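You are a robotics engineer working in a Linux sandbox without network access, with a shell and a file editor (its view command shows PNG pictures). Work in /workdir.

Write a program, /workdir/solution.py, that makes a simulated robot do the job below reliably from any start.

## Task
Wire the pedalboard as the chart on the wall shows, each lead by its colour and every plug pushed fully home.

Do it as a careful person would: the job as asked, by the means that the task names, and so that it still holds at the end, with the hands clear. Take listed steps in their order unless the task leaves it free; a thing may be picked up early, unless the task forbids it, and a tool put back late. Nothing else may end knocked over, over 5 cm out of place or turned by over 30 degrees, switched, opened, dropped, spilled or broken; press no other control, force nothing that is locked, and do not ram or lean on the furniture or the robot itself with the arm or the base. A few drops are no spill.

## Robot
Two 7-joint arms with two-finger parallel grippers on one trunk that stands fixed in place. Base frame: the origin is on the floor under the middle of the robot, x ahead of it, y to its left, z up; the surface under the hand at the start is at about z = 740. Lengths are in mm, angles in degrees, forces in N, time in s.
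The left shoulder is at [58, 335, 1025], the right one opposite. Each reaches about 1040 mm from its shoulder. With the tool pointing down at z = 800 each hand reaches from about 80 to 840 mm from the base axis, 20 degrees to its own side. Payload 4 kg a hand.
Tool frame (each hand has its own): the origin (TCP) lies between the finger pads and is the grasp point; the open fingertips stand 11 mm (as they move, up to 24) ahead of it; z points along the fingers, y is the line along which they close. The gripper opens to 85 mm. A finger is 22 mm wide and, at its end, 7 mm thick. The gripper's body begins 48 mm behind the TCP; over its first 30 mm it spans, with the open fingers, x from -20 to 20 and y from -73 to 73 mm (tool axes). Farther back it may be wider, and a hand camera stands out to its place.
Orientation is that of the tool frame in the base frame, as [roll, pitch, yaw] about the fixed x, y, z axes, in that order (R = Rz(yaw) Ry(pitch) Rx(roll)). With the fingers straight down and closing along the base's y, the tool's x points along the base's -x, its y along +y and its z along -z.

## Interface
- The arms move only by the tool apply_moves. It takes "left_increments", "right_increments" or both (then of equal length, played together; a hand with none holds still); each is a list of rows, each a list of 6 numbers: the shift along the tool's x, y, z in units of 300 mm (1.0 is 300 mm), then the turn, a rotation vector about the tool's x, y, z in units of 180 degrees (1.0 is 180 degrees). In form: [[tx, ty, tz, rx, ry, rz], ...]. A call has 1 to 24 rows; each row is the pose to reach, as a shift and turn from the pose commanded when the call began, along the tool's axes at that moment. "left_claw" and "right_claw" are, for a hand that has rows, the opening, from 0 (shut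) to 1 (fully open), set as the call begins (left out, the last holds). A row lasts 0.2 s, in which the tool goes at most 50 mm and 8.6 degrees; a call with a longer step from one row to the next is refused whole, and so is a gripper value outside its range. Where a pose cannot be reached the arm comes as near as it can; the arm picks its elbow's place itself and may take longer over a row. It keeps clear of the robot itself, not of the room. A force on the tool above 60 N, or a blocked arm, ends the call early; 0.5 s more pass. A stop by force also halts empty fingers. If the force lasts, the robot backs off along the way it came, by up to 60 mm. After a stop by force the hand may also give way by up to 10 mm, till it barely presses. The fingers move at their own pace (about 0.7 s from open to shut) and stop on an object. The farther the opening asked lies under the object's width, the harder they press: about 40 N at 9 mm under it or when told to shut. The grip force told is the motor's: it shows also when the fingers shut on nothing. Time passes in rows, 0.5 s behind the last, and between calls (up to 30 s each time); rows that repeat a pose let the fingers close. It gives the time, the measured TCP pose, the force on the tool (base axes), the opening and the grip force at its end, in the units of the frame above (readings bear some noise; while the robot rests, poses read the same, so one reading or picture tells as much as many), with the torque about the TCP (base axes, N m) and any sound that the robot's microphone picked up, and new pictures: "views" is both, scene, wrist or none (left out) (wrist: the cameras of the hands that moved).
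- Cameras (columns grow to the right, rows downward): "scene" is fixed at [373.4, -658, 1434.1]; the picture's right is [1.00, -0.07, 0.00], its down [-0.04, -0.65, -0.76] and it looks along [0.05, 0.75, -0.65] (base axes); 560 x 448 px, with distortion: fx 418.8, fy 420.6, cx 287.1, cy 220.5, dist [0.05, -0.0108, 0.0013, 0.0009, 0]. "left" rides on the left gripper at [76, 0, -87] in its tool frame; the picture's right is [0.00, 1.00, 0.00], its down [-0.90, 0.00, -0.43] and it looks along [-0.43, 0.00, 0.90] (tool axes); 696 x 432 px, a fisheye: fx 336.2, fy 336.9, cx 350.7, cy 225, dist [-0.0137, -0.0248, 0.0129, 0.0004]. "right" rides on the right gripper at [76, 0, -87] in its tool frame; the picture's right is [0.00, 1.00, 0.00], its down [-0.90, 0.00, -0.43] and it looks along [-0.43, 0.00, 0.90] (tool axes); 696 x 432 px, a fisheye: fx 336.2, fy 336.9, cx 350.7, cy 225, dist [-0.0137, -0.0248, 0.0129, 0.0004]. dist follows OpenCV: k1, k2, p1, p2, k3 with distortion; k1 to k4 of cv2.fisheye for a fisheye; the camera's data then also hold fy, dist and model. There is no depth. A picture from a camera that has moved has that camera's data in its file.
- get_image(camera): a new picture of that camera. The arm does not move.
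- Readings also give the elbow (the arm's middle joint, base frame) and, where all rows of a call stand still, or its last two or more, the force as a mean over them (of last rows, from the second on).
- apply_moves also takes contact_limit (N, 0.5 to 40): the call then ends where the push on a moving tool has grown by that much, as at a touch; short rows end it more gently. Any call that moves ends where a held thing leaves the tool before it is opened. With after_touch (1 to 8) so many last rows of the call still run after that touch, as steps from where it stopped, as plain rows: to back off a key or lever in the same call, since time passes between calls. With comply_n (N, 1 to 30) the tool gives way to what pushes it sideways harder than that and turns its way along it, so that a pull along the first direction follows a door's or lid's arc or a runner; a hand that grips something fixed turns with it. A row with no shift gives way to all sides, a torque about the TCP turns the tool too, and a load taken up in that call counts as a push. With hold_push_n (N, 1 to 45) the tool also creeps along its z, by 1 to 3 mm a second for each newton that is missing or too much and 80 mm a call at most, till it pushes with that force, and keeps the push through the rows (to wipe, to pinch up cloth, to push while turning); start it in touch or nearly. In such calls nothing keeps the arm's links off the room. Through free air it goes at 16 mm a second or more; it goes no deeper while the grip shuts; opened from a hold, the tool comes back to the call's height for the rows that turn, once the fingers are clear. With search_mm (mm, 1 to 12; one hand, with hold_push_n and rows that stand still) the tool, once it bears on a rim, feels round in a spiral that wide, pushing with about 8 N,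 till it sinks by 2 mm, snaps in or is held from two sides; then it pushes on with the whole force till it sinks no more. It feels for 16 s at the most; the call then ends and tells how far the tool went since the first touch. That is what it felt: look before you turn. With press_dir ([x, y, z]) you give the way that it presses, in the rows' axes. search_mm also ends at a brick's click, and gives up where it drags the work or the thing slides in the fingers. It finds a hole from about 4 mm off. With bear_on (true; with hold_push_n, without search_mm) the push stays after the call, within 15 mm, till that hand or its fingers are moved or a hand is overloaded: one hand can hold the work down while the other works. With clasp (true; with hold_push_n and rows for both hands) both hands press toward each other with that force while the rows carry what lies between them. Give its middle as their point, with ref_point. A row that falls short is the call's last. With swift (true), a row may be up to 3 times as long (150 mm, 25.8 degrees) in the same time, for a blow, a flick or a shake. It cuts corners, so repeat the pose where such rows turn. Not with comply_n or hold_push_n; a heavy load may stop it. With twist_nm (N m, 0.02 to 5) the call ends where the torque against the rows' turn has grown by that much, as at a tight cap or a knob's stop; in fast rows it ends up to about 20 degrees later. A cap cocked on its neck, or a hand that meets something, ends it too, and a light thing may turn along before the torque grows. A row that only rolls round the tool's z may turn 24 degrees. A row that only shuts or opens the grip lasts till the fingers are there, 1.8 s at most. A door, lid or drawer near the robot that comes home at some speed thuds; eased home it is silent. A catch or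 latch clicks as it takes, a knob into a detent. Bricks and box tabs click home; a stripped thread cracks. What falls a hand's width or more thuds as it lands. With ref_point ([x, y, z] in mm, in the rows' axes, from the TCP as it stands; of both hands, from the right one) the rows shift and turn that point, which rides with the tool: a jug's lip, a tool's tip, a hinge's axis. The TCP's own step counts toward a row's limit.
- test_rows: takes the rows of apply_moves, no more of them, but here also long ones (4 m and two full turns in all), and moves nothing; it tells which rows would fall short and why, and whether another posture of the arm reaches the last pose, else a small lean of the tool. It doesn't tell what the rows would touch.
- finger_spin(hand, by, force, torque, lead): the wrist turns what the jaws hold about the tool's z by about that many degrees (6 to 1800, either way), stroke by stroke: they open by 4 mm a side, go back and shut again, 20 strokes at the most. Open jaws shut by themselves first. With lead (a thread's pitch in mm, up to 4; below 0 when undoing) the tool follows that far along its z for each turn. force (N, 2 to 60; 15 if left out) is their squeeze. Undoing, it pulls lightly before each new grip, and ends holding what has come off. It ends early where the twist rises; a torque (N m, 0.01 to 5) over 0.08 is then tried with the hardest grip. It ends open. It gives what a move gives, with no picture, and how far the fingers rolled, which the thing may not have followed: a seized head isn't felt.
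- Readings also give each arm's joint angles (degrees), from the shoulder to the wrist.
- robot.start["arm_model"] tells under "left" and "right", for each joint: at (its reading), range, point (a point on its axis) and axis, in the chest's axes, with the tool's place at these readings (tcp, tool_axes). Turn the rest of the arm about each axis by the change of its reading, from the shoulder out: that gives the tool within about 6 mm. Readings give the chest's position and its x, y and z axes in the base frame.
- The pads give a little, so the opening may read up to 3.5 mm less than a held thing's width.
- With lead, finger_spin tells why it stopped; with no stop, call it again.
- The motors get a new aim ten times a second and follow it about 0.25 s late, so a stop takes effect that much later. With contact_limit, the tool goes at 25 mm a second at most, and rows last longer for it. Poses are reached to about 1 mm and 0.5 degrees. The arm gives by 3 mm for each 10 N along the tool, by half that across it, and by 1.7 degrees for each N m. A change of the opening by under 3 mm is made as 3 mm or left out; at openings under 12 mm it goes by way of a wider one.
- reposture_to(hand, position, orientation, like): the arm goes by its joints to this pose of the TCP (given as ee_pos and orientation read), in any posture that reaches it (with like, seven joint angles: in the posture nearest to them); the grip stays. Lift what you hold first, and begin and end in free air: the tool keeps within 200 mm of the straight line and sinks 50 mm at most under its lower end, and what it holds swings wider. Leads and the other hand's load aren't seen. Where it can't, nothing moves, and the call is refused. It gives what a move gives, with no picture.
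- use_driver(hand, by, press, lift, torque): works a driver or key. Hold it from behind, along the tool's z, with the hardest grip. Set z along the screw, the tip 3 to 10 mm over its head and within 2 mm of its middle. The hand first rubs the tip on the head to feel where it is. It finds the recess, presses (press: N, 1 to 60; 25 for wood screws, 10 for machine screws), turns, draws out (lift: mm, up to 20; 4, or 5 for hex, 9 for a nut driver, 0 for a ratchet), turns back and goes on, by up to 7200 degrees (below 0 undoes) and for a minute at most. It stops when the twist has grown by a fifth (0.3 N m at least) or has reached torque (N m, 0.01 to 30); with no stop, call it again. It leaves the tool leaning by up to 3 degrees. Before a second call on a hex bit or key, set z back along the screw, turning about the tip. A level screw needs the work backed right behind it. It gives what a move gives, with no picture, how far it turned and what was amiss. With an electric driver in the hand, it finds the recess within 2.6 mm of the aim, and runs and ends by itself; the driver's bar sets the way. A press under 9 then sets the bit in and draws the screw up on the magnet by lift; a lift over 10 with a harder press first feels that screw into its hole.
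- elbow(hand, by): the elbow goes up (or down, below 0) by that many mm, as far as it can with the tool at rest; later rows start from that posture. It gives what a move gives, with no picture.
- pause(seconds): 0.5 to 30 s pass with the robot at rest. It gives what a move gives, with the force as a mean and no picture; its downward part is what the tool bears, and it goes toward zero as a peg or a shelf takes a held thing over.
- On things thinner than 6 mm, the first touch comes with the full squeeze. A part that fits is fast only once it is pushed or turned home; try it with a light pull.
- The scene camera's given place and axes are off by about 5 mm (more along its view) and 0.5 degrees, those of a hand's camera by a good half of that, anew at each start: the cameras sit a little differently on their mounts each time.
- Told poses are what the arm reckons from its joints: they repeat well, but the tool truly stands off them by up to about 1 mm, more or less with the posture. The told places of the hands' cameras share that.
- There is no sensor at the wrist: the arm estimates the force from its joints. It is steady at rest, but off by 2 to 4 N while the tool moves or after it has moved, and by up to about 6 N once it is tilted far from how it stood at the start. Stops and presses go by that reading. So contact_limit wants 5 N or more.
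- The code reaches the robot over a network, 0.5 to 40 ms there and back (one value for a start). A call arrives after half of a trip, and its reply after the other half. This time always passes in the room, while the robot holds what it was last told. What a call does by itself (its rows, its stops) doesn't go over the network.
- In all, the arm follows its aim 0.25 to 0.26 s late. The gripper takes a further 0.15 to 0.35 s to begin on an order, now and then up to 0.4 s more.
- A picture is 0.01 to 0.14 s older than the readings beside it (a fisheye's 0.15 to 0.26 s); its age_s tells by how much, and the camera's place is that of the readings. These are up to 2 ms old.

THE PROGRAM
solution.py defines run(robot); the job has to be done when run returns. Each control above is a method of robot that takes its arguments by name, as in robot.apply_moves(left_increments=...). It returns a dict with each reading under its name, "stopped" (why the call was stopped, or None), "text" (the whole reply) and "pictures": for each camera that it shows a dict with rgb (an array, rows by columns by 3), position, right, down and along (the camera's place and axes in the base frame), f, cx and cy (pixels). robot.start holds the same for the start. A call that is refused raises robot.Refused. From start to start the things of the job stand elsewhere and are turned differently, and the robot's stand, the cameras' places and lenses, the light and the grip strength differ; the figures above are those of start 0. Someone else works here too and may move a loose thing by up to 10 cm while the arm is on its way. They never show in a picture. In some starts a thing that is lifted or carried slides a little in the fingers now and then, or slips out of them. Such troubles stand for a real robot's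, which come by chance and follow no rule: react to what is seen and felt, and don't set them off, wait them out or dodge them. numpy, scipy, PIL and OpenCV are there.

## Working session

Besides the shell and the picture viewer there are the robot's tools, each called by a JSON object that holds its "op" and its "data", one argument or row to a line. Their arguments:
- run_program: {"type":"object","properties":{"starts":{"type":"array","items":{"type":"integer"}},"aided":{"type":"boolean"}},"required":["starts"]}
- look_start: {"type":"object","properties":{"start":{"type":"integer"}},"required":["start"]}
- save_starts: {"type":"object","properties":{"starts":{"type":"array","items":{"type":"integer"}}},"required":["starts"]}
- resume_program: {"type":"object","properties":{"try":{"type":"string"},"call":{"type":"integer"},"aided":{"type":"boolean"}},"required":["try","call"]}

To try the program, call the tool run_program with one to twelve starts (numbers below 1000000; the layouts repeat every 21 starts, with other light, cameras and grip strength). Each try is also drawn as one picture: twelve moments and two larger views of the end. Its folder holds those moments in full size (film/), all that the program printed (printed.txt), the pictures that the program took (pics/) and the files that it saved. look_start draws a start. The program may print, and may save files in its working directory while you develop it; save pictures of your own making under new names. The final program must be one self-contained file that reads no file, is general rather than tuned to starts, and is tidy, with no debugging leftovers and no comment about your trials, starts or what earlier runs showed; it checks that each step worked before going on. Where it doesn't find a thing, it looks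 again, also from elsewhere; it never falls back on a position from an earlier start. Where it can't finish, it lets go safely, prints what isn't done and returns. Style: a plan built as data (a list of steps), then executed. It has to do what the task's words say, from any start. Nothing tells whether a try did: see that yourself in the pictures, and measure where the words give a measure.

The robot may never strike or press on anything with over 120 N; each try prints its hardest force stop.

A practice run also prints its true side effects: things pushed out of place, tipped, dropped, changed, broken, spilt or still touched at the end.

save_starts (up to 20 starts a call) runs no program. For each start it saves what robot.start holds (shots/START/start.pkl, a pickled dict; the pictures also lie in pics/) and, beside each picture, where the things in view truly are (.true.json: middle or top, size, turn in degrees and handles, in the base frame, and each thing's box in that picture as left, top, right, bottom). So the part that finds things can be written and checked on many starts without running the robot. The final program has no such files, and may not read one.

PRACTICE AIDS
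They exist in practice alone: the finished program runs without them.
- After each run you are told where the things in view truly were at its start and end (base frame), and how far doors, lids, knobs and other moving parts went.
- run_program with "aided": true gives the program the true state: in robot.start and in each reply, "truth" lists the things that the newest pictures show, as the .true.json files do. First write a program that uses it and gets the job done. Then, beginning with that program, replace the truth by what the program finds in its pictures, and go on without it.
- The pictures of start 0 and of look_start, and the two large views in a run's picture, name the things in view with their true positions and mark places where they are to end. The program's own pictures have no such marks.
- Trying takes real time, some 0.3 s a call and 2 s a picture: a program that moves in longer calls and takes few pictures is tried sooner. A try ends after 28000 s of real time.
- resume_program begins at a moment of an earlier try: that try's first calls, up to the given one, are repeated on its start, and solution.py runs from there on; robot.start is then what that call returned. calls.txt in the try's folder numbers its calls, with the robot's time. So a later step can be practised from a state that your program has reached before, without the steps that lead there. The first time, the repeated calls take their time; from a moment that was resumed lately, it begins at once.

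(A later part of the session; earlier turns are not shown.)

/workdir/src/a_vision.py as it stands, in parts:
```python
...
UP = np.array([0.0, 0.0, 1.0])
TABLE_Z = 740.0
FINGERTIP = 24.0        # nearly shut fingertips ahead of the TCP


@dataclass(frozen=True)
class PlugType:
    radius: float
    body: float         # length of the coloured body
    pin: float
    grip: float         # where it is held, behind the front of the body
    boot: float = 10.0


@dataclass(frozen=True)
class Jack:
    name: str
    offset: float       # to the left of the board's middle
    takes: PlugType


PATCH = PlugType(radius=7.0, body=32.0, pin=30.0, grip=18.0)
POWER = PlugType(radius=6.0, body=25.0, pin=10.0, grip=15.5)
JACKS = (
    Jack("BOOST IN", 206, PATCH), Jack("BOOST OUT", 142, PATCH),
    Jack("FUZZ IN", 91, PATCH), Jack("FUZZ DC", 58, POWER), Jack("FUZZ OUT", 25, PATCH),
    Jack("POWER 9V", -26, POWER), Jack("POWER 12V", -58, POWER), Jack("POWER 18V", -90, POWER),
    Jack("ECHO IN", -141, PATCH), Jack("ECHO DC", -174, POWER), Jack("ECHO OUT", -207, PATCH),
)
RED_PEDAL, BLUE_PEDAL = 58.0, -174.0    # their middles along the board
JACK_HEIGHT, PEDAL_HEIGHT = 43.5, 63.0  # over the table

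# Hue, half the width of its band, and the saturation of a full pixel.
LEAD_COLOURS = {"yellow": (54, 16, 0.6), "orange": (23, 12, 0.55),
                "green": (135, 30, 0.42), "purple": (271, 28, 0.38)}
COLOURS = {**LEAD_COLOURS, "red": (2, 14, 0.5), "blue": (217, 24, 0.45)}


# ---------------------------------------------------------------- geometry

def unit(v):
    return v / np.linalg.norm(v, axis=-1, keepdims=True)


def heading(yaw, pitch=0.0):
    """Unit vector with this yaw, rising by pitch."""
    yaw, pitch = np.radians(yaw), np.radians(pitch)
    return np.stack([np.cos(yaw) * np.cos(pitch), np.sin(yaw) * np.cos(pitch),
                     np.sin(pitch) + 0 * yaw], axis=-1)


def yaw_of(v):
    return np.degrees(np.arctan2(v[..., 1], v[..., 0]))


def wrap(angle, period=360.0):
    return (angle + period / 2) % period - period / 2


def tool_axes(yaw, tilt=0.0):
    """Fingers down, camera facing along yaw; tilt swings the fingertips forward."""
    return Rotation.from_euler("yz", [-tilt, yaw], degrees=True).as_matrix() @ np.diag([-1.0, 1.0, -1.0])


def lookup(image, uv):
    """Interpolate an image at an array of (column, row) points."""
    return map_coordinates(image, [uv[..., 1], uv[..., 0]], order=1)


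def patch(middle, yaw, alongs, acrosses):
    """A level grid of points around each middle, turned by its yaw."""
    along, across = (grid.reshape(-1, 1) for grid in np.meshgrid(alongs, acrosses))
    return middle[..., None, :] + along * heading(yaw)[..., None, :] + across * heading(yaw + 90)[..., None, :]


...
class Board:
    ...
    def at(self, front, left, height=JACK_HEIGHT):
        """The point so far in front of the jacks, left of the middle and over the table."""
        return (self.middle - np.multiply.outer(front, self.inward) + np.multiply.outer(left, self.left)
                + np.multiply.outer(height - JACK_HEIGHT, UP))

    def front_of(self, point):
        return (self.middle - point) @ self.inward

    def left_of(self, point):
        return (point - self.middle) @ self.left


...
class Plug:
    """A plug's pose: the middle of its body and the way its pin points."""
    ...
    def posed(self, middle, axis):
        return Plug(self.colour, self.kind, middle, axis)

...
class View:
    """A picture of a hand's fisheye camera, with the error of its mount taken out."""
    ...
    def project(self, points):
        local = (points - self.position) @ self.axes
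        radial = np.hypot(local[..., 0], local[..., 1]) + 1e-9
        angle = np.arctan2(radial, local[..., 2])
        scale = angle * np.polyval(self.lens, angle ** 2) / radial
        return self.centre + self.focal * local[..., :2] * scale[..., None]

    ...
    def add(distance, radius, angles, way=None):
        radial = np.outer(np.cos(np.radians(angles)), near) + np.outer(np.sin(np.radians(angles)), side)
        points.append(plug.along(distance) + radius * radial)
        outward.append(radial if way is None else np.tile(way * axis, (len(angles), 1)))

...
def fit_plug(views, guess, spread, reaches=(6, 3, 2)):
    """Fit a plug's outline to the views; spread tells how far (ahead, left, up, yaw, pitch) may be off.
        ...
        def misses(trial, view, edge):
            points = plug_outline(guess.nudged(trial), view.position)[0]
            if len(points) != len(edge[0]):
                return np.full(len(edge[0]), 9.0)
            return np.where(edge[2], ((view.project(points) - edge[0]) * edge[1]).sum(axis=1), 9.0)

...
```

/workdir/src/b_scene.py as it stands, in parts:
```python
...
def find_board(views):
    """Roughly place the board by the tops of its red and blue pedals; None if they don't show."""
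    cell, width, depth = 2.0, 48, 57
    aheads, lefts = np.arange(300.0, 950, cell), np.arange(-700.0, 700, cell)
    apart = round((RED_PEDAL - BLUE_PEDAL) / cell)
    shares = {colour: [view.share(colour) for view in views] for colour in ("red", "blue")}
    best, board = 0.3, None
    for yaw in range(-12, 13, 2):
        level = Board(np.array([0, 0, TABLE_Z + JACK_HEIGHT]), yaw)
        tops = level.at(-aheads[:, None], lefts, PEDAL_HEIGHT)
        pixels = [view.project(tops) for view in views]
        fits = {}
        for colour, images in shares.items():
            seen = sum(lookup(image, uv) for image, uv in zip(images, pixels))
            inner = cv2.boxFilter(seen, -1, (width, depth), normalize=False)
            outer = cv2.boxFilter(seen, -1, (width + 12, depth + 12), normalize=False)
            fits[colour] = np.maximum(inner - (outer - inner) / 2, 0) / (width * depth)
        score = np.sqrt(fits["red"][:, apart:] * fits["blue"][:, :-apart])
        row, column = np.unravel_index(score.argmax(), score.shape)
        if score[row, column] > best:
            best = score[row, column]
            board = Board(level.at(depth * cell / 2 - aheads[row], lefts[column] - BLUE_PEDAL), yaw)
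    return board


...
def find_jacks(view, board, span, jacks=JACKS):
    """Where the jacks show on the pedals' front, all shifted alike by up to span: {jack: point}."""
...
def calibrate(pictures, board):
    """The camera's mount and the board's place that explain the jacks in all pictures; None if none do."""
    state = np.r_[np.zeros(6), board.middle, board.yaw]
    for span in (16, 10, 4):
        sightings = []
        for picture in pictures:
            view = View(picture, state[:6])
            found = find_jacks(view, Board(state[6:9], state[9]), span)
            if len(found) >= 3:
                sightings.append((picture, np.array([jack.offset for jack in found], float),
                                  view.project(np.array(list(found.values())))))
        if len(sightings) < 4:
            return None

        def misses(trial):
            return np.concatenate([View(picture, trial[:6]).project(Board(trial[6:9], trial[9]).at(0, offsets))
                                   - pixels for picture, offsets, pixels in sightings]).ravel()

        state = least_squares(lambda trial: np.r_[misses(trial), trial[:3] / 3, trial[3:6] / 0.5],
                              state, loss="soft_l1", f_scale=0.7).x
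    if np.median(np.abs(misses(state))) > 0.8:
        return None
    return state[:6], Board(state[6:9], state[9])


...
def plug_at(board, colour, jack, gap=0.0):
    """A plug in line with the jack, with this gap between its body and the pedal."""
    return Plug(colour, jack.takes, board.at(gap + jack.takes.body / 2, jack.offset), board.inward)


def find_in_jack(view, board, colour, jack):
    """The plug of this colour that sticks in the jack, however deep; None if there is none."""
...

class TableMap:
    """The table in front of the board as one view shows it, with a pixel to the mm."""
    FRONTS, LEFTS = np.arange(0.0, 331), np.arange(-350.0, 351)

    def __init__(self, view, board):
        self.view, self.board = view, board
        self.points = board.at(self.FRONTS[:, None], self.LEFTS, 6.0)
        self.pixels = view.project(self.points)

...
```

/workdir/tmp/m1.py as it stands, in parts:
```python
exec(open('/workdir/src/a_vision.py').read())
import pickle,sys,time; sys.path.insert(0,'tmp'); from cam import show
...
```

```bash
cd /workdir && python - <<'E'
s=open('src/b_scene.py').read()
s=s.replace('''        score = np.sqrt(fits["red"][:, apart:] * fits["blue"][:, :-apart])
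''','''        score = np.sqrt(fits["red"][:, apart:] * fits["blue"][:, :-apart]) * (1 - 0.02 * abs(yaw))
''')
s=s.replace('''        state = least_squares(lambda trial: np.r_[misses(trial), trial[:3] / 3, trial[3:6] / 0.5],
                              state, loss="soft_l1", f_scale=0.7).x
''','''        def unlikely(trial):
            return np.r_[trial[:3] / 3, trial[3:6] / 0.5, [trial[8] - JACK_HEIGHT - TABLE_Z] * 8]

        state = least_squares(lambda trial: np.r_[misses(trial), unlikely(trial)],
                              state, loss="soft_l1", f_scale=0.7).x
''')
s=s[:s.index('class TableMap:')]+'''@dataclass(frozen=True)
class Handle:
    """A place where the fingers can take a lead: the body of a plug, or its cable."""
    point: np.ndarray
    yaw: float
    width: float

    @property
    def opening(self):
        return max(self.width + 8, 14)


class TableMap:
    """The table in front of the board as one view shows it, with a pixel to the mm."""
    FRONTS, LEFTS = np.arange(0.0, 331), np.arange(-350.0, 351)

    def __init__(self, view, board, kinds):
        self.view, self.board = view, board
        self.points = board.at(self.FRONTS[:, None], self.LEFTS, 6.0)
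        self.pixels = view.project(self.points)
        self.shares = {colour: self.layer(view.share(colour)) for colour in kinds}
        self.plugs = {colour: self.find_plugs(colour, kind) for colour, kind in kinds.items()}

    def layer(self, image):
        return lookup(image, self.pixels)

    def cells(self, points):
        return np.stack([self.board.left_of(points) - self.LEFTS[0], self.board.front_of(points)], axis=-1)

    def sample(self, layer, points):
        return lookup(layer, self.cells(points))

    def find_plugs(self, colour, kind):
        """The loose plugs of a colour: a coloured bar with a black boot and a cable at one end."""
        share, grey = self.shares[colour], self.layer(self.view.grey)
        dark = np.clip(1 - grey / (cv2.blur(grey, (41, 41)) + 5), 0, 1) * (1 - share)
        wide = cv2.dilate(share, np.ones((5, 5)))
        thick = (cv2.blur(share, (9, 9)) > 0.5) & (self.FRONTS[:, None] > 12)
        middles, yaws = self.points[::2, ::2][thick[::2, ::2]][:, None], np.arange(-180.0, 180, 6)
        half, radius = kind.body / 2, kind.radius

        def seen(layer, alongs, acrosses):
            return self.sample(layer, patch(middles, yaws, alongs, acrosses)).mean(axis=2)

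        body = seen(share, np.linspace(2 - half, half - 2, 7), [2.5 - radius, 0, radius - 2.5])
        flanks = seen(share, np.linspace(-half, half, 5), [-radius - 3.5, radius + 3.5])
        ends = seen(share, [-half - 5.5, half + 5.5], [-4, 0, 4])
        boot = seen(dark, -half - np.array([4, 6, 8]), [0])
        cable = seen(wide, -half - kind.boot - np.array([4, 8, 12]), [0])
        ahead = seen(wide, half + np.array([8, 14, 18, 22]), [0])
        score = body - flanks - 0.7 * ends + 0.3 * boot + 0.3 * (cable - ahead)
        found = []
        while score.size and score.max() > 0.6 and len(found) < 2:
            index, turn = np.unravel_index(score.argmax(), score.shape)
            middle = np.r_[middles[index, 0, :2], self.board.table + radius]
            guess = Plug(colour, kind, middle, heading(yaws[turn]))
            found.append(fit_plug([self.view], guess, np.array([4, 4, 0.1, 8, 0.1]))[0])
            offsets = middles[:, 0] - middle
            score[(np.abs(offsets @ guess.axis) < 0.9 * kind.body)
                  & (np.abs(offsets @ np.cross(UP, guess.axis)) < 1.7 * radius)] = 0
        return found

    def cable_handles(self, plug):
        """Places on the cable behind a plug, as far as it can be followed."""
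        point, yaw, handles = plug.tail, plug.yaw, []
        turns = np.arange(-30.0, 31, 3)
        for _ in range(14):
            onward = patch(point, yaw + turns, [-4, -7, -10, -13], [-1, 0, 1])
            follows = self.sample(self.shares[plug.colour], onward).mean(axis=1) - 0.003 * np.abs(turns)
            if follows.max() < 0.2:
                break
            yaw += turns[follows.argmax()]
            point = point - 5 * heading(yaw)
            handles.append(Handle(point, yaw, CABLE_WIDTH))
        return handles

    def clutter(self, plug):
        """All that lies about, but for this plug and the things of its colour."""
        off = np.abs(wrap(np.angle(self.view.chroma, deg=True) - COLOURS[plug.colour][0]))
        foreign = (self.view.saturation > 0.17) & (off > COLOURS[plug.colour][1]) & (self.view.grey > 18)
        layer = cv2.morphologyEx((self.layer(foreign.astype(np.float32)) > 0.5).astype(np.uint8),
                                 cv2.MORPH_OPEN, np.ones((2, 2)))
        for other in sum(self.plugs.values(), []):
            if np.linalg.norm(other.middle - plug.middle) > 8:
                ends = np.rint(self.cells(np.array([other.tail, other.tip]))).astype(int).tolist()
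                cv2.line(layer, *ends, 1, 7)
        return layer.astype(np.float32)

    def crowding(self, plug, handles):
        """For each handle, the area that other things take up where the fingers would go."""
        clutter, own = self.clutter(plug), (self.shares[plug.colour] > 0.5).astype(np.float32)
        alongs, areas = np.arange(-13.0, 15), []
        for handle in handles:
            acrosses = np.arange(-handle.opening / 2 - 8, handle.opening / 2 + 8.5)
            beside = acrosses[np.abs(acrosses) > handle.width / 2 + 3]
            areas.append(self.sample(clutter, patch(handle.point, handle.yaw, alongs, acrosses)).sum()
                         + self.sample(own, patch(handle.point, handle.yaw, alongs, beside)).sum())
        return np.array(areas)

    def pin_is_crossed(self, plug):
        pin = patch(plug.tip, plug.yaw, -np.arange(plug.kind.pin), [-6, -5, 5, 6])
        return self.sample(self.clutter(plug), pin).sum() > 4

    def free_spot(self, plug, jack, mate):
        """The plug laid straight on a clear part of the table, near its jack and in reach of its mate."""
        board = self.board
        room = cv2.distanceTransform((self.clutter(plug) < 0.5).astype(np.uint8), cv2.DIST_L2, 3)
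        spots = board.at(np.arange(90.0, 171, 10)[:, None], np.arange(-240.0, 261, 5),
                         plug.kind.radius).reshape(-1, 3)
        body = self.sample(room, patch(spots, board.yaw, np.arange(-30, 31, 5), [0])).min(axis=1)
        pin = self.sample(room, patch(spots, board.yaw, plug.kind.body / 2 + np.arange(plug.kind.pin), [0]))
        apart = np.linalg.norm(spots - mate, axis=1)
        cost = (0.04 * np.linalg.norm(spots - plug.middle, axis=1) + 0.03 * np.abs(board.left_of(spots) - jack.offset)
                - np.minimum(body, 32) - 0.5 * np.minimum(pin.min(axis=1), 12) + np.maximum(apart - 200, 0)
                + 0.3 * np.maximum(45 - np.abs(board.left_of(spots) - board.left_of(mate)), 0))
        return plug.posed(spots[cost.argmin()], board.inward)
'''
open('src/b_scene.py','w').write(s)
s=open('src/a_vision.py').read()
s=s.replace('''FINGERTIP = 24.0        # nearly shut fingertips ahead of the TCP
''','''FINGERTIP = 24.0        # nearly shut fingertips ahead of the TCP
CABLE_WIDTH = 4.0
''')
open('src/a_vision.py','w').write(s)
E
cat > src/c_hand.py <<'E'


# ---------------------------------------------------------------- the hands

class Setback(Exception):
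    """A step didn't work out; it may be tried again."""


@dataclass(frozen=True)
class Pose:
    position: np.ndarray
    yaw: float = 0.0
    tilt: float = 0.0

    @property
    def axes(self):
        return tool_axes(self.yaw, self.tilt)

    def shifted(self, by):
        return Pose(self.position + by, self.yaw, self.tilt)

    def at_height(self, z):
        return self.shifted((z - self.position[2]) * UP)


class Hand:
    """One arm with its gripper and camera, and the board's place as this arm reckons it."""
    OPEN = 85.0

    def __init__(self, robot, side):
        self.robot, self.side, self.reading = robot, side, robot.start
        self.sign = 1 if side == "left" else -1
        self.shoulder = np.add(robot.start["chest position"], robot.start["arm_model"][side]["point"][1])
        self.mount, self.board = np.zeros(6), None
        self.commanded = self.position, self.axes
        self.aim = Pose(self.position, float(yaw_of(-self.axes[:, 0])))
        self.parked = False

    @property
    def position(self):
        return np.array(self.reading[f"{self.side}_ee_pos"], float)

    @property
    def axes(self):
        return Rotation.from_euler("xyz", self.reading[f"{self.side}_orientation"], degrees=True).as_matrix()

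    @property
    def force(self):
        return np.array(self.reading[f"{self.side}_ft_force"], float)

    @property
    def width(self):
        return self.reading[f"{self.side}_grip_width"]

    def stretch(self, point):
        """How far from the shoulder the wrist is when the fingers point down at this point."""
        return np.linalg.norm(point + 310 * UP - self.shoulder)

    def reachable_yaw(self, yaw):
        """The same yaw, counted so that the wrist turns outward to it."""
        return self.sign * ((self.sign * yaw + 50) % 360 - 50)

    def move(self, *poses, stride=45.0, rest=0, opening=None, look=False, **options):
        """Go through the poses in straight lines. Tells whether the last was reached without a stop."""
        path, (position, axes) = [], self.commanded
        for pose in poses or [self.aim]:
            turn = Rotation.from_matrix(axes.T @ pose.axes).as_rotvec()
            rows = int(np.ceil(max(np.linalg.norm(pose.position - position) / stride,
                                   np.degrees(np.linalg.norm(turn)) / 8, 1)))
            path += [(position + part * (pose.position - position),
                      axes @ Rotation.from_rotvec(part * turn).as_matrix())
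                     for part in np.arange(1, rows + 1) / rows]
            position, axes, self.aim = pose.position, pose.axes, pose
        path += path[-1:] * (rest + 2 * look)
        if opening is not None:
            options[f"{self.side}_claw"] = opening / self.OPEN
        self.parked = False
        while path:
            chunk, path = path[:20], path[20:]
            origin, frame = self.commanded
            options[f"{self.side}_increments"] = [
                np.r_[(position - origin) @ frame / 300,
                      Rotation.from_matrix(frame.T @ axes).as_rotvec() / np.pi].tolist()
                for position, axes in chunk]
            self.reading = self.robot.apply_moves(views="wrist" if look and not path else "none", **options)
            self.commanded = chunk[-1]
            if self.reading["stopped"] or "commanded pose is now" in self.reading["text"]:
                self.commanded = self.position, self.axes
                self.aim = Pose(self.position, self.aim.yaw + wrap(yaw_of(-self.axes[:, 0]) - self.aim.yaw))
                return False
        return True

    def go(self, *poses, **options):
        """A move through free air, which has to arrive."""
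        goal = poses[-1] if poses else self.aim
        if not self.move(*poses, **options) or np.linalg.norm(self.position - goal.position) > 8:
            raise Setback(f"the {self.side} hand did not get through: {self.reading['stopped']}")

    def travel(self, pose, height=125.0, **options):
        """Rise to this height over the table, go across, and come down to the pose."""
        start, level = self.aim, self.board.table + height
        above = pose.at_height(max(level, pose.position[2]))
        raised = start.at_height(max(level, start.position[2]))
        halfway = Pose((raised.position + above.position) / 2, (start.yaw + pose.yaw) / 2,
                       (start.tilt + pose.tilt) / 2)
        self.go(raised, halfway, above, pose, **options)

    def view(self):
        """The picture of the last move that looked."""
        return View(self.reading["pictures"][self.side], self.mount)

    def look_from(self, front, left, height, yaw=0.0, tilt=0.0):
        self.travel(Pose(self.board.at(front, left, height), self.board.yaw + yaw, tilt),
                    height=min(height, 125.0) if self.aim.position[2] < self.board.table + 125 else 125.0,
                    opening=self.OPEN, look=True)
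        return self.view()

    def park(self):
        if not self.parked:
            self.travel(Pose(np.array([400.0, 420.0 * self.sign, TABLE_Z + 260])), height=260)
            self.parked = True
E
cat > src/d_job.py <<'E'


# ---------------------------------------------------------------- the job

# In front of the jacks, to the left, over the table, yaw and tilt.
CALIBRATION_POSES = ((120, 0, 160, 0, 45), (70, 70, 130, 0, 30), (70, -70, 130, 0, 30),
                     (70, 0, 110, 35, 20), (70, 0, 110, -35, 20), (110, 0, 90, 0, 25),
                     (60, 60, 90, 0, 10), (60, -60, 90, 0, 0), (100, 0, 210, 0, 0))
STANDOFF = 26.0         # from the pin's tip to the jack, for the last look
HOME_GAP = -1.0         # from the body of a seated plug to the pedal
CLEAR_AREA = 14.0       # mm² of clutter that the fingers put up with
SEATING_FORCE, FORCE_LIMIT = 26.0, 42.0
SAG, PITCH_GIVE = 0.05, 0.06    # mm and degrees that the hand gives for each newton of push


@dataclass(frozen=True)
class Hold:
    """How a plug sits between the fingers: its middle ahead of the TCP and under it."""
    plug: Plug
    ahead: float
    under: float

    def pose_for(self, plug):
        return Pose(plug.middle - self.ahead * plug.axis + self.under * UP, plug.yaw)

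    def plug_in(self, hand):
        return self.plug.posed(hand.position + hand.axes @ [-self.ahead, 0, self.under], -hand.axes[:, 0])


class Job:
    def __init__(self, robot):
        self.robot = robot
        self.hands = [Hand(robot, "left"), Hand(robot, "right")]
        self.hand = None
        self.wiring, self.kinds = {}, {}
        self.last_seen = {}     # colour: its loose plugs
        self.approached = set()
        self.seated = set()
        self.blocked = []       # points where the fingers met something on the way down
        self.spare_spot = None  # where to lay down what the hand holds

    def use(self, hand):
        for other in self.hands:
            if other is not hand:
                other.park()
        self.hand = hand
        return hand

    def hand_for(self, *points):
        return self.use(min(self.hands, key=lambda hand: max(map(hand.stretch, points)) - 25 * (hand is self.hand)))

    @property
    def board(self):
        return (self.hand or self.hands[0]).board

    # Getting to know the scene.

    def locate_board(self):
        views = [View(self.robot.start["pictures"][hand.side]) for hand in self.hands]
        board = find_board(views)
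        for hand, ahead in zip(self.hands * 2, (430, 430, 550, 550)):
            if board is None:
                hand.go(Pose(np.array([ahead, 200.0 * hand.sign, TABLE_Z + 330])), look=True)
                views.append(hand.view())
                board = find_board(views[2:])
        if board is None:
            raise Setback("the pedalboard is not in sight")
        for hand in self.hands:
            hand.board = board

    def calibrate(self, hand):
        self.use(hand)
        middle = np.clip(70 * hand.sign - hand.board.middle[1], -110, 110)
        views = [hand.look_from(front, middle + left, *rest) for front, left, *rest in CALIBRATION_POSES]
        pictures = [view.picture for view in views]
        result = calibrate(pictures, hand.board)
        if result is None:
            hand.board = find_board(views) or hand.board
            result = calibrate(pictures, hand.board)
        if result is None:
            raise Setback("the jacks don't show clearly")
        hand.mount, hand.board = result

    def read_chart(self):
        hand = self.hand_for(self.board.middle)
        for front, height, tilt in ((30, 280, 75), (110, 270, 80), (0, 250, 85)):
            self.wiring = read_chart(hand.look_from(front, 0, height, tilt=tilt), hand.board)
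            if self.wiring:
                self.kinds = {colour: jacks[0].takes for colour, jacks in self.wiring.items()}
                return
        raise Setback("the chart can't be read")

    def note(self, view):
        table = TableMap(view, self.board, self.kinds)
        for colour, plugs in table.plugs.items():
            if plugs and len(plugs) >= self.loose(colour):
                self.last_seen[colour] = plugs
        return table

    def loose(self, colour):
        return len(set(self.wiring[colour]) - self.seated)

    def survey(self, left, front=110, height=170):
        left = np.clip(left, -230, 230)
        hand = self.hand_for(self.board.at(front, left, height))
        return self.note(hand.look_from(front, left, height, tilt=-10))

    def find_leads(self):
        for left in (-130, 150):
            self.survey(left)

    def find_plug(self, colour, jack):
        """The loose plug that is to go into the jack, and the map that shows it."""
        known = [self.board.left_of(plug.middle) for plug in self.last_seen.get(colour, [])]
        first = np.mean(known or [jack.offset])
        best = None
        for place in ((first,), (first + 70, 170), (first - 70, 70), (-190, 140, 230), (0, 140, 230), (190, 140, 230)):
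            table = self.survey(*place)
            plugs = table.plugs[colour]
            if plugs:
                side = jack.offset - np.mean([each.offset for each in self.wiring[colour]])
                plug = max(plugs, key=lambda each: side * self.board.left_of(each.tail))
                if best or len(plugs) >= self.loose(colour):
                    return plug, table
                best = plug, table
        if best is None:
            raise Setback(f"no loose {colour} plug is in sight")
        return best

    def look_closely(self, plug):
        """Hover over a plug, following it if it has moved. Gives it anew, with the map around it."""
        hand = self.hand
        for _ in range(3):
            hand.travel(Pose(plug.grip, self.grip_yaw(plug.yaw)).at_height(hand.board.table + 88),
                        opening=hand.OPEN, look=True)
            table = self.note(hand.view())
            if not table.plugs[plug.colour]:
                break
            expected = plug
            plug = min(table.plugs[plug.colour], key=lambda each: np.linalg.norm(each.middle - expected.middle))
            if np.linalg.norm(plug.middle - expected.middle) < 15 and abs(wrap(plug.yaw - expected.yaw)) < 20:
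                return plug, table
        raise Setback(f"the {plug.colour} plug is no longer where it was seen")

    # Taking and laying down.

    def grip_yaw(self, yaw):
        """The tool's yaw for gripping across this direction: along it if the wrist allows, else against it."""
        yaw = self.hand.reachable_yaw(yaw)
        return yaw if abs(yaw) <= 130 else yaw - 180 * self.hand.sign

    def hindrances(self, plug, table, handles):
        """How much is in the gripper's way at each handle: on the table, at the board, in the jacks."""
        board, extra = self.board, []
        seated = np.array([board.at(front, jack.offset) for jack in self.seated for front in range(0, 56, 5)])
        for handle in handles:
            cos, sin = np.abs(heading(handle.yaw - board.yaw)[:2])
            near_board = board.front_of(handle.point) < max(23 * cos + 55 * sin, 12 + 11 * cos + 21 * sin)
            offsets = seated.reshape(-1, 3) - handle.point
            under_plug = np.any((np.abs(offsets @ heading(handle.yaw)) < 24)
                                & (np.abs(offsets @ heading(handle.yaw + 90)) < 42))
            met = sum(np.linalg.norm((point - handle.point)[:2]) < 12 for point in self.blocked)
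            extra.append(500 * (near_board or under_plug) + 150 * met)
        return table.crowding(plug, handles) + extra

    def take(self, handle):
        """Lower the fingers to the table around a handle and shut them. Gives how far above it they stopped."""
        hand = self.hand
        down = Pose(handle.point, self.grip_yaw(handle.yaw)).at_height(hand.board.table + FINGERTIP)
        hand.go(down.at_height(hand.position[2] + 10), opening=handle.opening, rest=2)
        hand.move(down.shifted(-1.2 * UP), stride=5, rest=1, contact_limit=9)
        short = hand.position[2] - down.position[2]
        if short > 2.2:
            self.blocked.append(handle.point)
        if short > 8:
            raise Setback("the fingers met something on the way down")
        hand.move(down.shifted((short + (1 if short > 2.2 else 0.2)) * UP), opening=0, rest=3, look=True)
        if hand.width < handle.width / 2:
            raise Setback("the fingers shut on nothing")
        return short

    def lay_down(self, pose, height):
        """Carry what is held to a pose at the table, release it and rise."""
        hand = self.hand
        hand.travel(pose.shifted(14 * UP), height=height, stride=25)
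        hand.move(pose.shifted(0.5 * UP), stride=5, contact_limit=9)
        self.release()

    def release(self):
        hand = self.hand
        self.spare_spot = None
        hand.move(opening=min(max(hand.width + 8, 14), hand.OPEN), rest=3)
        hand.go(hand.aim.at_height(max(hand.position[2], hand.board.table + 100)), stride=20)

    def draw_back(self, plug, distance):
        """Just clear of the table, draw the plug back along itself, and out from the board."""
        hand, board = self.hand, self.board
        lifted = hand.aim.shifted(7 * UP)
        way = -plug.axis * max(min(distance, 250 - board.front_of(plug.tail)), 0) * (plug.axis @ board.inward > 0)
        nearest = min(board.front_of(end + way) for end in (plug.tip, plug.tail))
        hand.go(lifted, lifted.shifted(way - max(50 - nearest, 0) * board.inward), stride=15)

    def clear_away(self, plug, handle, spot):
        """With the lead held by a handle, bring the plug out of the clutter and lay it on a free spot."""
        hand = self.hand
        turn = -hand.reachable_yaw(plug.yaw - spot.yaw) if abs(wrap(hand.aim.yaw - handle.yaw)) < 90 \
            else wrap(spot.yaw - plug.yaw)
        turn = hand.sign * np.clip(hand.sign * (hand.aim.yaw + turn), -45, 180) - hand.aim.yaw
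        arm = Rotation.from_euler("z", turn, degrees=True).apply(handle.point - plug.middle)
        goal = Pose(spot.middle + arm, hand.aim.yaw + turn).at_height(hand.board.table + FINGERTIP)
        self.draw_back(plug, 20 if handle.width > CABLE_WIDTH else 55)
        self.lay_down(goal, height=60)

    def pick_up(self, colour, jack):
        """Take the plug for a jack by its body, first laying it clear if it can't be taken well."""
        for _ in range(4):
            plug, survey = self.find_plug(colour, jack)
            hand = self.hand_for(plug.middle, self.board.at(60, jack.offset))
            plug, table = self.look_closely(plug)
            body = Handle(plug.grip, plug.yaw, 2 * plug.kind.radius)
            handles = [body] + table.cable_handles(plug)
            hindrances = self.hindrances(plug, table, handles)
            direct = hindrances[0] < CLEAR_AREA and abs(hand.reachable_yaw(plug.yaw)) <= 130
            handle = body if direct else handles[np.argmin(hindrances + np.arange(len(handles)) - 30 * (np.arange(len(handles)) == 0))]
            spot = survey.free_spot(plug, jack, self.mate_of(plug, jack, survey))
            trace("handles", hindrances.round(), "direct", direct, "plug", plug.middle, plug.yaw, "spot", spot.middle)
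            short = self.take(handle)
            trace("took", short, hand.width)
            if direct and short < 2.2 and abs(hand.width - body.width + 0.15) < 0.8:
                hold = Hold(plug, (plug.middle - hand.position) @ plug.axis,
                            FINGERTIP - plug.kind.radius + max(short - 1.2, 0))
                seen, quality = fit_plug([hand.view()], hold.plug_in(hand), np.array([3, 1, 0.1, 1, 0.1]))
                trace("hold", hold.ahead, (hand.position - seen.middle) @ hand.axes[:, 0], quality)
                hold = Hold(plug, (hand.position - seen.middle) @ hand.axes[:, 0], hold.under)
                self.spare_spot = hold.pose_for(spot)
                self.draw_back(plug, (plug.kind.pin + 10) * table.pin_is_crossed(plug))
                return hold
            self.clear_away(plug, handle, spot)
        raise Setback(f"the {colour} plug can't be laid clear")

    def mate_of(self, plug, jack, table):
        """Where the other end of a plug's lead is."""
        other = next(each for each in self.wiring[plug.colour] if each is not jack)
        loose = [each.middle for each in table.plugs[plug.colour] if np.linalg.norm(each.middle - plug.middle) > 10]
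        return loose[0] if loose and other not in self.seated else self.board.at(40, other.offset)

    # Plugging in.

    def line_up(self, hold, jack):
        """Bring the plug before its jack and look. Gives the hand's pose with the plug's body on the pedal."""
        hand, board = self.hand, self.board
        home = hold.pose_for(plug_at(board, hold.plug.colour, jack)).shifted(0.4 * UP)
        before = home.shifted(-(jack.takes.pin + STANDOFF) * board.inward)
        if np.linalg.norm(hand.position - before.position) > 45:
            hand.travel(before, height=82, stride=22, look=True)
        else:
            hand.go(before, stride=10, look=True)
        if hand.width < 2 * jack.takes.radius - 1.5:
            raise Setback("the plug slipped out of the fingers")
        view, expected = hand.view(), hold.plug_in(hand)
        seen, quality = fit_plug([view], expected, np.array([3, 1, 0.1, 1, 0.1]))
        free = fit_plug([view], expected, np.array([3, 1, 0.1, 1, 10]))[0]
        slid = (seen.middle - expected.middle) @ expected.axis
        hole = find_jacks(view, board, 4, [jack]).get(jack)
        aside = 0.0 if hole is None else board.left_of(hole) - board.left_of(seen.middle)
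        trace("lineup slid", slid, "q", quality, "pitch", free.pitch - expected.pitch, "aside", aside,
              "plug lateral", board.left_of(seen.middle) - board.left_of(expected.middle),
              "hole", None if hole is None else hole - board.at(0, jack.offset))
        if abs(slid) > 1.5:
            raise Setback("the plug slid in the fingers")
        return home.shifted(np.clip(aside, -2.5, 2.5) * board.left + slid * -board.inward)

    def push(self, home, start_gap, kind):
        """Push the plug along the jack, from this gap on, till it bears hard. Tells whether it is home."""
        hand, inward = self.hand, self.board.inward
        idle = hand.force @ inward
        aim, gap, force, snapped = start_gap, start_gap, 0.0, False
        while force < FORCE_LIMIT and aim > -30:
            aim -= 12 if aim > kind.pin else 4
            pose = Pose(home.position - aim * inward + SAG * force * UP, home.yaw, PITCH_GIVE * force)
            if not hand.move(pose, stride=2.5, rest=1):
                break
            before, gap = gap, (home.position - hand.position) @ inward
            force = max(idle - hand.force @ inward, 0)
            snapped |= "snap" in str(hand.reading.get("heard"))
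            trace("  push", round(aim, 1), "gap", round(gap, 1), "F", round(force, 1), hand.reading.get("heard"),
                  hand.position - home.position, hand.reading[f"{hand.side}_orientation"])
            if gap > kind.pin - 3.5 and gap - aim > 4:
                break
            if force > SEATING_FORCE and before - gap < 0.8 and gap < HOME_GAP + (4 if snapped else 1.2):
                hand.move(home.shifted(-(gap + 0.5) * inward), stride=5)
                return True
        hand.move(home.shifted(-gap * inward), stride=5)
        return False

    def insert(self, hold, jack):
        hand, board, pin = self.hand, self.board, jack.takes.pin
        for left, up in ((0, 0), (0, 2), (0, -2), (2, 0), (-2, 0)):
            home = self.line_up(hold, jack).shifted(left * board.left + up * UP)
            hand.go(home.shifted(-(pin + 4) * board.inward), stride=8, rest=1)
            self.approached.add(jack)
            if self.push(home, pin + 4, jack.takes):
                return self.release()
        raise Setback(f"the plug does not go into {jack.name}")

    def look_at_jacks(self, left):
        hand = self.hand_for(self.board.at(25, left, 105))
        return hand.look_from(25, left, 105)

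    def gap_in(self, view, colour, jack):
        """How far the plug in a jack stands out from home; None if there is none."""
        plug = find_in_jack(view, self.board, colour, jack)
        gap = None if plug is None else self.board.front_of(plug.middle) - jack.takes.body / 2 - HOME_GAP
        trace("gap", jack.name, gap)
        if gap is not None and gap < 2:
            self.seated.add(jack)
        else:
            self.seated.discard(jack)
        return gap

    def push_home(self, colour, jack, gap):
        """Take a plug that sticks part way in its jack, and push it in."""
        hand, board, kind = self.hand, self.board, jack.takes
        hold = Hold(plug_at(board, colour, jack), kind.grip - kind.body / 2, FINGERTIP - kind.radius)
        home = hold.pose_for(hold.plug)
        around = home.shifted(-(gap + HOME_GAP) * board.inward)
        hand.travel(around.shifted(25 * UP), opening=2 * kind.radius + 8)
        if not hand.move(around, stride=5, contact_limit=9):
            raise Setback("the fingers met something on the way down")
        hand.move(opening=0, rest=4)
        if hand.width > kind.radius:
            self.push(home, gap + HOME_GAP, kind)
        self.release()

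    def plug_in(self, colour, jack):
        gap = self.gap_in(self.look_at_jacks(jack.offset), colour, jack) if jack in self.approached else None
        if jack in self.seated:
            return
        if gap is None:
            self.insert(self.pick_up(colour, jack), jack)
        else:
            self.push_home(colour, jack, gap)
        self.blocked.clear()
        self.gap_in(self.look_at_jacks(jack.offset), colour, jack)
        if jack not in self.seated:
            raise Setback(f"the plug is not home in {jack.name}")

    def check_all(self):
        """Look over all jacks of the chart once more. Gives the steps that have to be done again."""
        unchecked = sorted(((colour, jack) for colour, jacks in self.wiring.items() for jack in jacks),
                           key=lambda end: -end[1].offset)
        ends = list(unchecked)
        while unchecked:
            group = [end for end in unchecked if unchecked[0][1].offset - end[1].offset < 160]
            view = self.look_at_jacks(np.mean([jack.offset for _, jack in group]))
            for end in group:
                self.gap_in(view, *end)
            unchecked = unchecked[len(group):]
        return [self.plug_step(colour, jack) for colour, jack in ends if jack not in self.seated]

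    def let_go(self):
        """After a setback: lay down what is held, open the fingers and rise."""
        hand, spot = self.hand, self.spare_spot
        if hand is None or hand.board is None or hand.position[2] > hand.board.table + 100 and spot is None:
            return
        try:
            if spot is not None and hand.width > CABLE_WIDTH:
                room = max(90 - self.board.front_of(hand.position), 0)
                hand.go(hand.aim.shifted(-room * self.board.inward), stride=10)
                self.lay_down(spot, height=82)
            else:
                self.release()
        except Setback:
            hand.move(opening=24, rest=3)
            hand.move(hand.aim.shifted(60 * UP), stride=15)
            self.spare_spot = None

    def withdraw(self):
        for hand in self.hands:
            if hand.board is not None:
                hand.park()

    # The plan.

    def plug_step(self, colour, jack):
        return Step(f"plug the {colour} lead into {jack.name}", self.plug_in, (colour, jack), tries=6)

    def wiring_steps(self):
        """One step for each plug, in the order that leaves the fewest loose plugs under finished leads."""
        jacks = {colour: sorted(pair, key=lambda jack: jack.offset) for colour, pair in self.wiring.items()}
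        lying = {colour: [self.board.left_of(plug.middle) for plug in self.last_seen.get(colour, [])]
                 for colour in jacks}

        def covered(order):
            return sum(np.clip(min(left - jacks[done][0].offset, jacks[done][1].offset - left) + 40, 0, 40)
                       for index, done in enumerate(order) for later in order[index + 1:] for left in lying[later])

        steps = []
        for colour in min(permutations(sorted(jacks, key=lambda each: jacks[each][0].offset)), key=covered):
            goes_left = np.mean([jack.offset for jack in jacks[colour]]) > np.mean(lying[colour] or [0])
            steps += [self.plug_step(colour, jack) for jack in jacks[colour][::-1 if goes_left else 1]]
        return steps


@dataclass(frozen=True)
class Step:
    text: str
    action: object
    arguments: tuple = ()
    tries: int = 2


def execute(job, plan):
    """Do the steps in turn, each till it works or has had its tries. Gives those that didn't work."""
    undone = []
    for step in plan:
        for _ in range(step.tries):
            try:
                trace("STEP", step.text)
                step.action(*step.arguments)
                break
            except (Setback, job.robot.Refused) as trouble:
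                print(f"{step.text}: {trouble}")
                trace("SETBACK", trouble)
                job.let_go()
        else:
            undone.append(step)
    return undone


def run(robot):
    job = Job(robot)
    undone = []
    preparation = [Step("find the pedalboard", job.locate_board),
                   *(Step(f"calibrate the {hand.side} camera", job.calibrate, (hand,)) for hand in job.hands),
                   Step("read the chart", job.read_chart),
                   Step("find the leads", job.find_leads)]
    for step in preparation:
        undone = undone or execute(job, [step])
    if not undone:
        undone = job.wiring_steps()
        for _ in range(3):
            execute(job, undone)
            undone = job.check_all()
            if not undone:
                break
    execute(job, [Step("take the hands away", job.withdraw)])
    print("Not done: " + "; ".join(step.text for step in undone) if undone else "The pedalboard is wired.")
E
cat > src/z_dev.py <<'E'


import pickle as _pk, time as _tm
np.set_printoptions(suppress=True, precision=1, linewidth=200)
_log = open("log.txt", "w"); _state = {"n": 0, "t": 0, "pics": []}
def trace(*a):
    print(f"[{_state['n']} {_state['t']:.0f}s]", *[round(float(x), 2) if isinstance(x, (float, np.floating)) else x for x in a], file=_log, flush=True)
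class _Spy:
    def __init__(s, r): s.r = r; s.start = r.start; s.Refused = r.Refused
    def __getattr__(s, name):
        def call(**k):
            o = getattr(s.r, name)(**k); _state["n"] += 1; _state["t"] = o.get("time", _state["t"])
            if o.get("stopped") or (o.get("heard") and o.get("heard") != "snap"): trace("  !!", o.get("stopped"), o.get("heard"))
            if "short" in o["text"] or "reach" in o["text"]: trace("  ??", o["text"][:400])
            if o.get("pictures"):
                _state["pics"].append(dict(n=_state["n"], reply=o))
                if o.get("truth"):
                    side = list(o["pictures"])[0]; p = np.array(o[side + "_ee_pos"])
                    T = o["truth"]; T = T["things"] if isinstance(T, dict) else T
                    for t in T:
                        if "plug" in t["name"] and np.linalg.norm(np.array(t["centre"]) - p) < 35:
                            trace("   truth", t["name"][:6], np.array(t["centre"]) - p, t["yaw"] + 90, t["tilt"])
            return o
        return call
_run = run
_Job = Job
class Job(_Job):
    def __init__(s, r): super().__init__(r); _state["job"] = s
def run(robot):
    t = _tm.time()
    try: _run(_Spy(robot))
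    finally:
        j = _state["job"]
        cal = {h.side: (h.mount, h.board and h.board.middle, h.board and h.board.yaw) for h in j.hands}
        trace("END real", _tm.time() - t, cal)
        _pk.dump(dict(pics=_state["pics"], cal=cal), open("log.pkl", "wb"))
E
cat > build.sh <<'E'
#!/bin/sh
cd /workdir && cat src/a_vision.py src/b_scene.py src/c_hand.py src/d_job.py src/z_dev.py > solution.py && python -m py_compile solution.py && wc -l solution.py
E
chmod +x build.sh && ./build.sh
```

```text
1162 solution.py
```

{"op": "run_program", "data": {
  "starts": [0],
  "aided": true
}}

```text
start 0: the program ran to its end; ended at 1629 s after 719 calls; force stops 0; side effects: none; picture: runs/011_start0/film.png
truly, at the start (base frame, mm): yellow patch lead middle [359.0, 150.0, 744.0]; yellow patch plug middle [455.0, 211.0, 747.0], turned -69.0 degrees; yellow patch plug middle [473.0, 162.0, 747.0], turned -71.0 degrees; green patch lead middle [310.0, -102.0, 743.0]; green patch plug middle [390.0, -22.0, 747.0], turned -58.0 degrees; green patch plug middle [418.0, -66.0, 747.0], turned -58.0 degrees; orange power lead middle [336.0, 104.0, 744.0]; orange power plug middle [438.0, 92.0, 746.0], turned -110.0 degrees; orange power plug middle [423.0, 45.0, 746.0], turned -113.0 degrees; purple power lead middle [342.0, -245.0, 743.0]; purple power plug middle [424.0, -179.0, 746.0], turned -66.0 degrees; purple power plug middle [445.0, -227.0, 746.0], turned -66.0 degrees; knurled bushing nut middle [271.0, -315.0, 755.0], turned -90.0 degrees; knurled bushing nut middle [271.0, -355.0, 755.0], turned -90.0 degrees; bushing holder middle [271.0, -375.0, 747.0], turned -90.0 degrees; door lever middle [772.0, 661.0, 1021.0], turned to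 -0.0 degrees (shut 0.0, open 40.0)
truly, at the end (base frame, mm): yellow patch lead middle [389.0, 134.0, 761.0]; yellow patch plug middle [534.0, 106.0, 783.0], turned 90.0 degrees; yellow patch plug middle [382.0, 275.0, 747.0], turned 157.0 degrees; green patch lead middle [444.0, -46.0, 770.0]; green patch plug middle [535.0, -126.0, 783.0], turned -90.0 degrees; green patch plug middle [534.0, 40.0, 783.0], turned -90.0 degrees; orange power lead middle [392.0, 82.0, 758.0]; orange power plug middle [527.0, 73.0, 783.0], turned -90.0 degrees; orange power plug middle [364.0, -34.0, 746.0], turned -148.0 degrees; purple power lead middle [430.0, -116.0, 763.0]; purple power plug middle [528.0, -75.0, 783.0], turned -90.0 degrees; purple power plug middle [528.0, -159.0, 783.0], turned -90.0 degrees; knurled bushing nut middle [271.0, -435.0, 755.0], turned -90.0 degrees; knurled bushing nut middle [271.0, -395.0, 755.0], turned -90.0 degrees; ukulele neck middle [369.0, -535.0, 752.0], turned -90.0 degrees; knurled bushing nut middle [271.0, -355.0, 755.0], turned -90.0 degrees
truly, parts that move: door lever turns from 0 (shut) to 40 (open) degrees: -0 at the start, -0 to -0 on the way, -0 at the end
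ug the green lead into ECHO IN: the plug is not home in ECHO IN
plug the green lead into ECHO IN: the fingers shut on nothing
plug the green lead into ECHO IN: the fingers shut on nothing
plug the green lead into ECHO IN: the fingers shut on nothing
plug the green lead into ECHO IN: the fingers shut on nothing
plug the yellow lead into FUZZ IN: the yellow plug can't be laid clear
plug the yellow lead into BOOST OUT: the fingers shut on nothing
plug the yellow lead into BOOST OUT: the fingers shut on nothing
plug the yellow lead into BOOST OUT: the fingers shut on nothing
plug the yellow lead into BOOST OUT: the fingers shut on nothing
plug the yellow lead into BOOST OUT: the fingers shut on nothing
plug the yellow lead into BOOST OUT: the fingers shut on nothing
plug the yellow lead into BOOST OUT: the fingers shut on nothing
plug the yellow lead into BOOST OUT: the fingers shut on nothing
plug the yellow lead into BOOST OUT: the fingers shut on nothing
plug the yellow lead into BOOST OUT: the fingers shut on nothing
plug the yellow lead into BOOST OUT: the fingers shut on nothing
plug the yellow lead into BOOST OUT: the fingers shut on nothing
plug the orange lead into POWER 9V: the fingers met something on the way down
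plug the orange lead into POWER 9V: the fingers met something on the way down
plug the orange lead into POWER 9V: the fingers met something on the way down
plug the orange lead into POWER 9V: the orange plug is no longer where it was seen
plug the orange lead into POWER 9V: the fingers met something on the way down
plug the orange lead into POWER 9V: the fingers met something on the way down
plug the yellow lead into BOOST OUT: the fingers shut on nothing
plug the yellow lead into BOOST OUT: the fingers shut on nothing
plug the yellow lead into BOOST OUT: the fingers shut on nothing
plug the yellow lead into BOOST OUT: the fingers shut on nothing
plug the yellow lead into BOOST OUT: the fingers shut on nothing
plug the yellow lead into BOOST OUT: the fingers shut on nothing
plug the orange lead into POWER 9V: the orange plug can't be laid clear
plug the orange lead into POWER 9V: the fingers shut on nothing
plug the orange lead into POWER 9V: the fingers shut on nothing
plug the orange lead into POWER 9V: the fingers shut on nothing
plug the orange lead into POWER 9V: the fingers shut on nothing
plug the orange lead into POWER 9V: the fingers shut on nothing
Not done: plug the yellow lead into BOOST OUT; plug the orange lead into POWER 9V
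```

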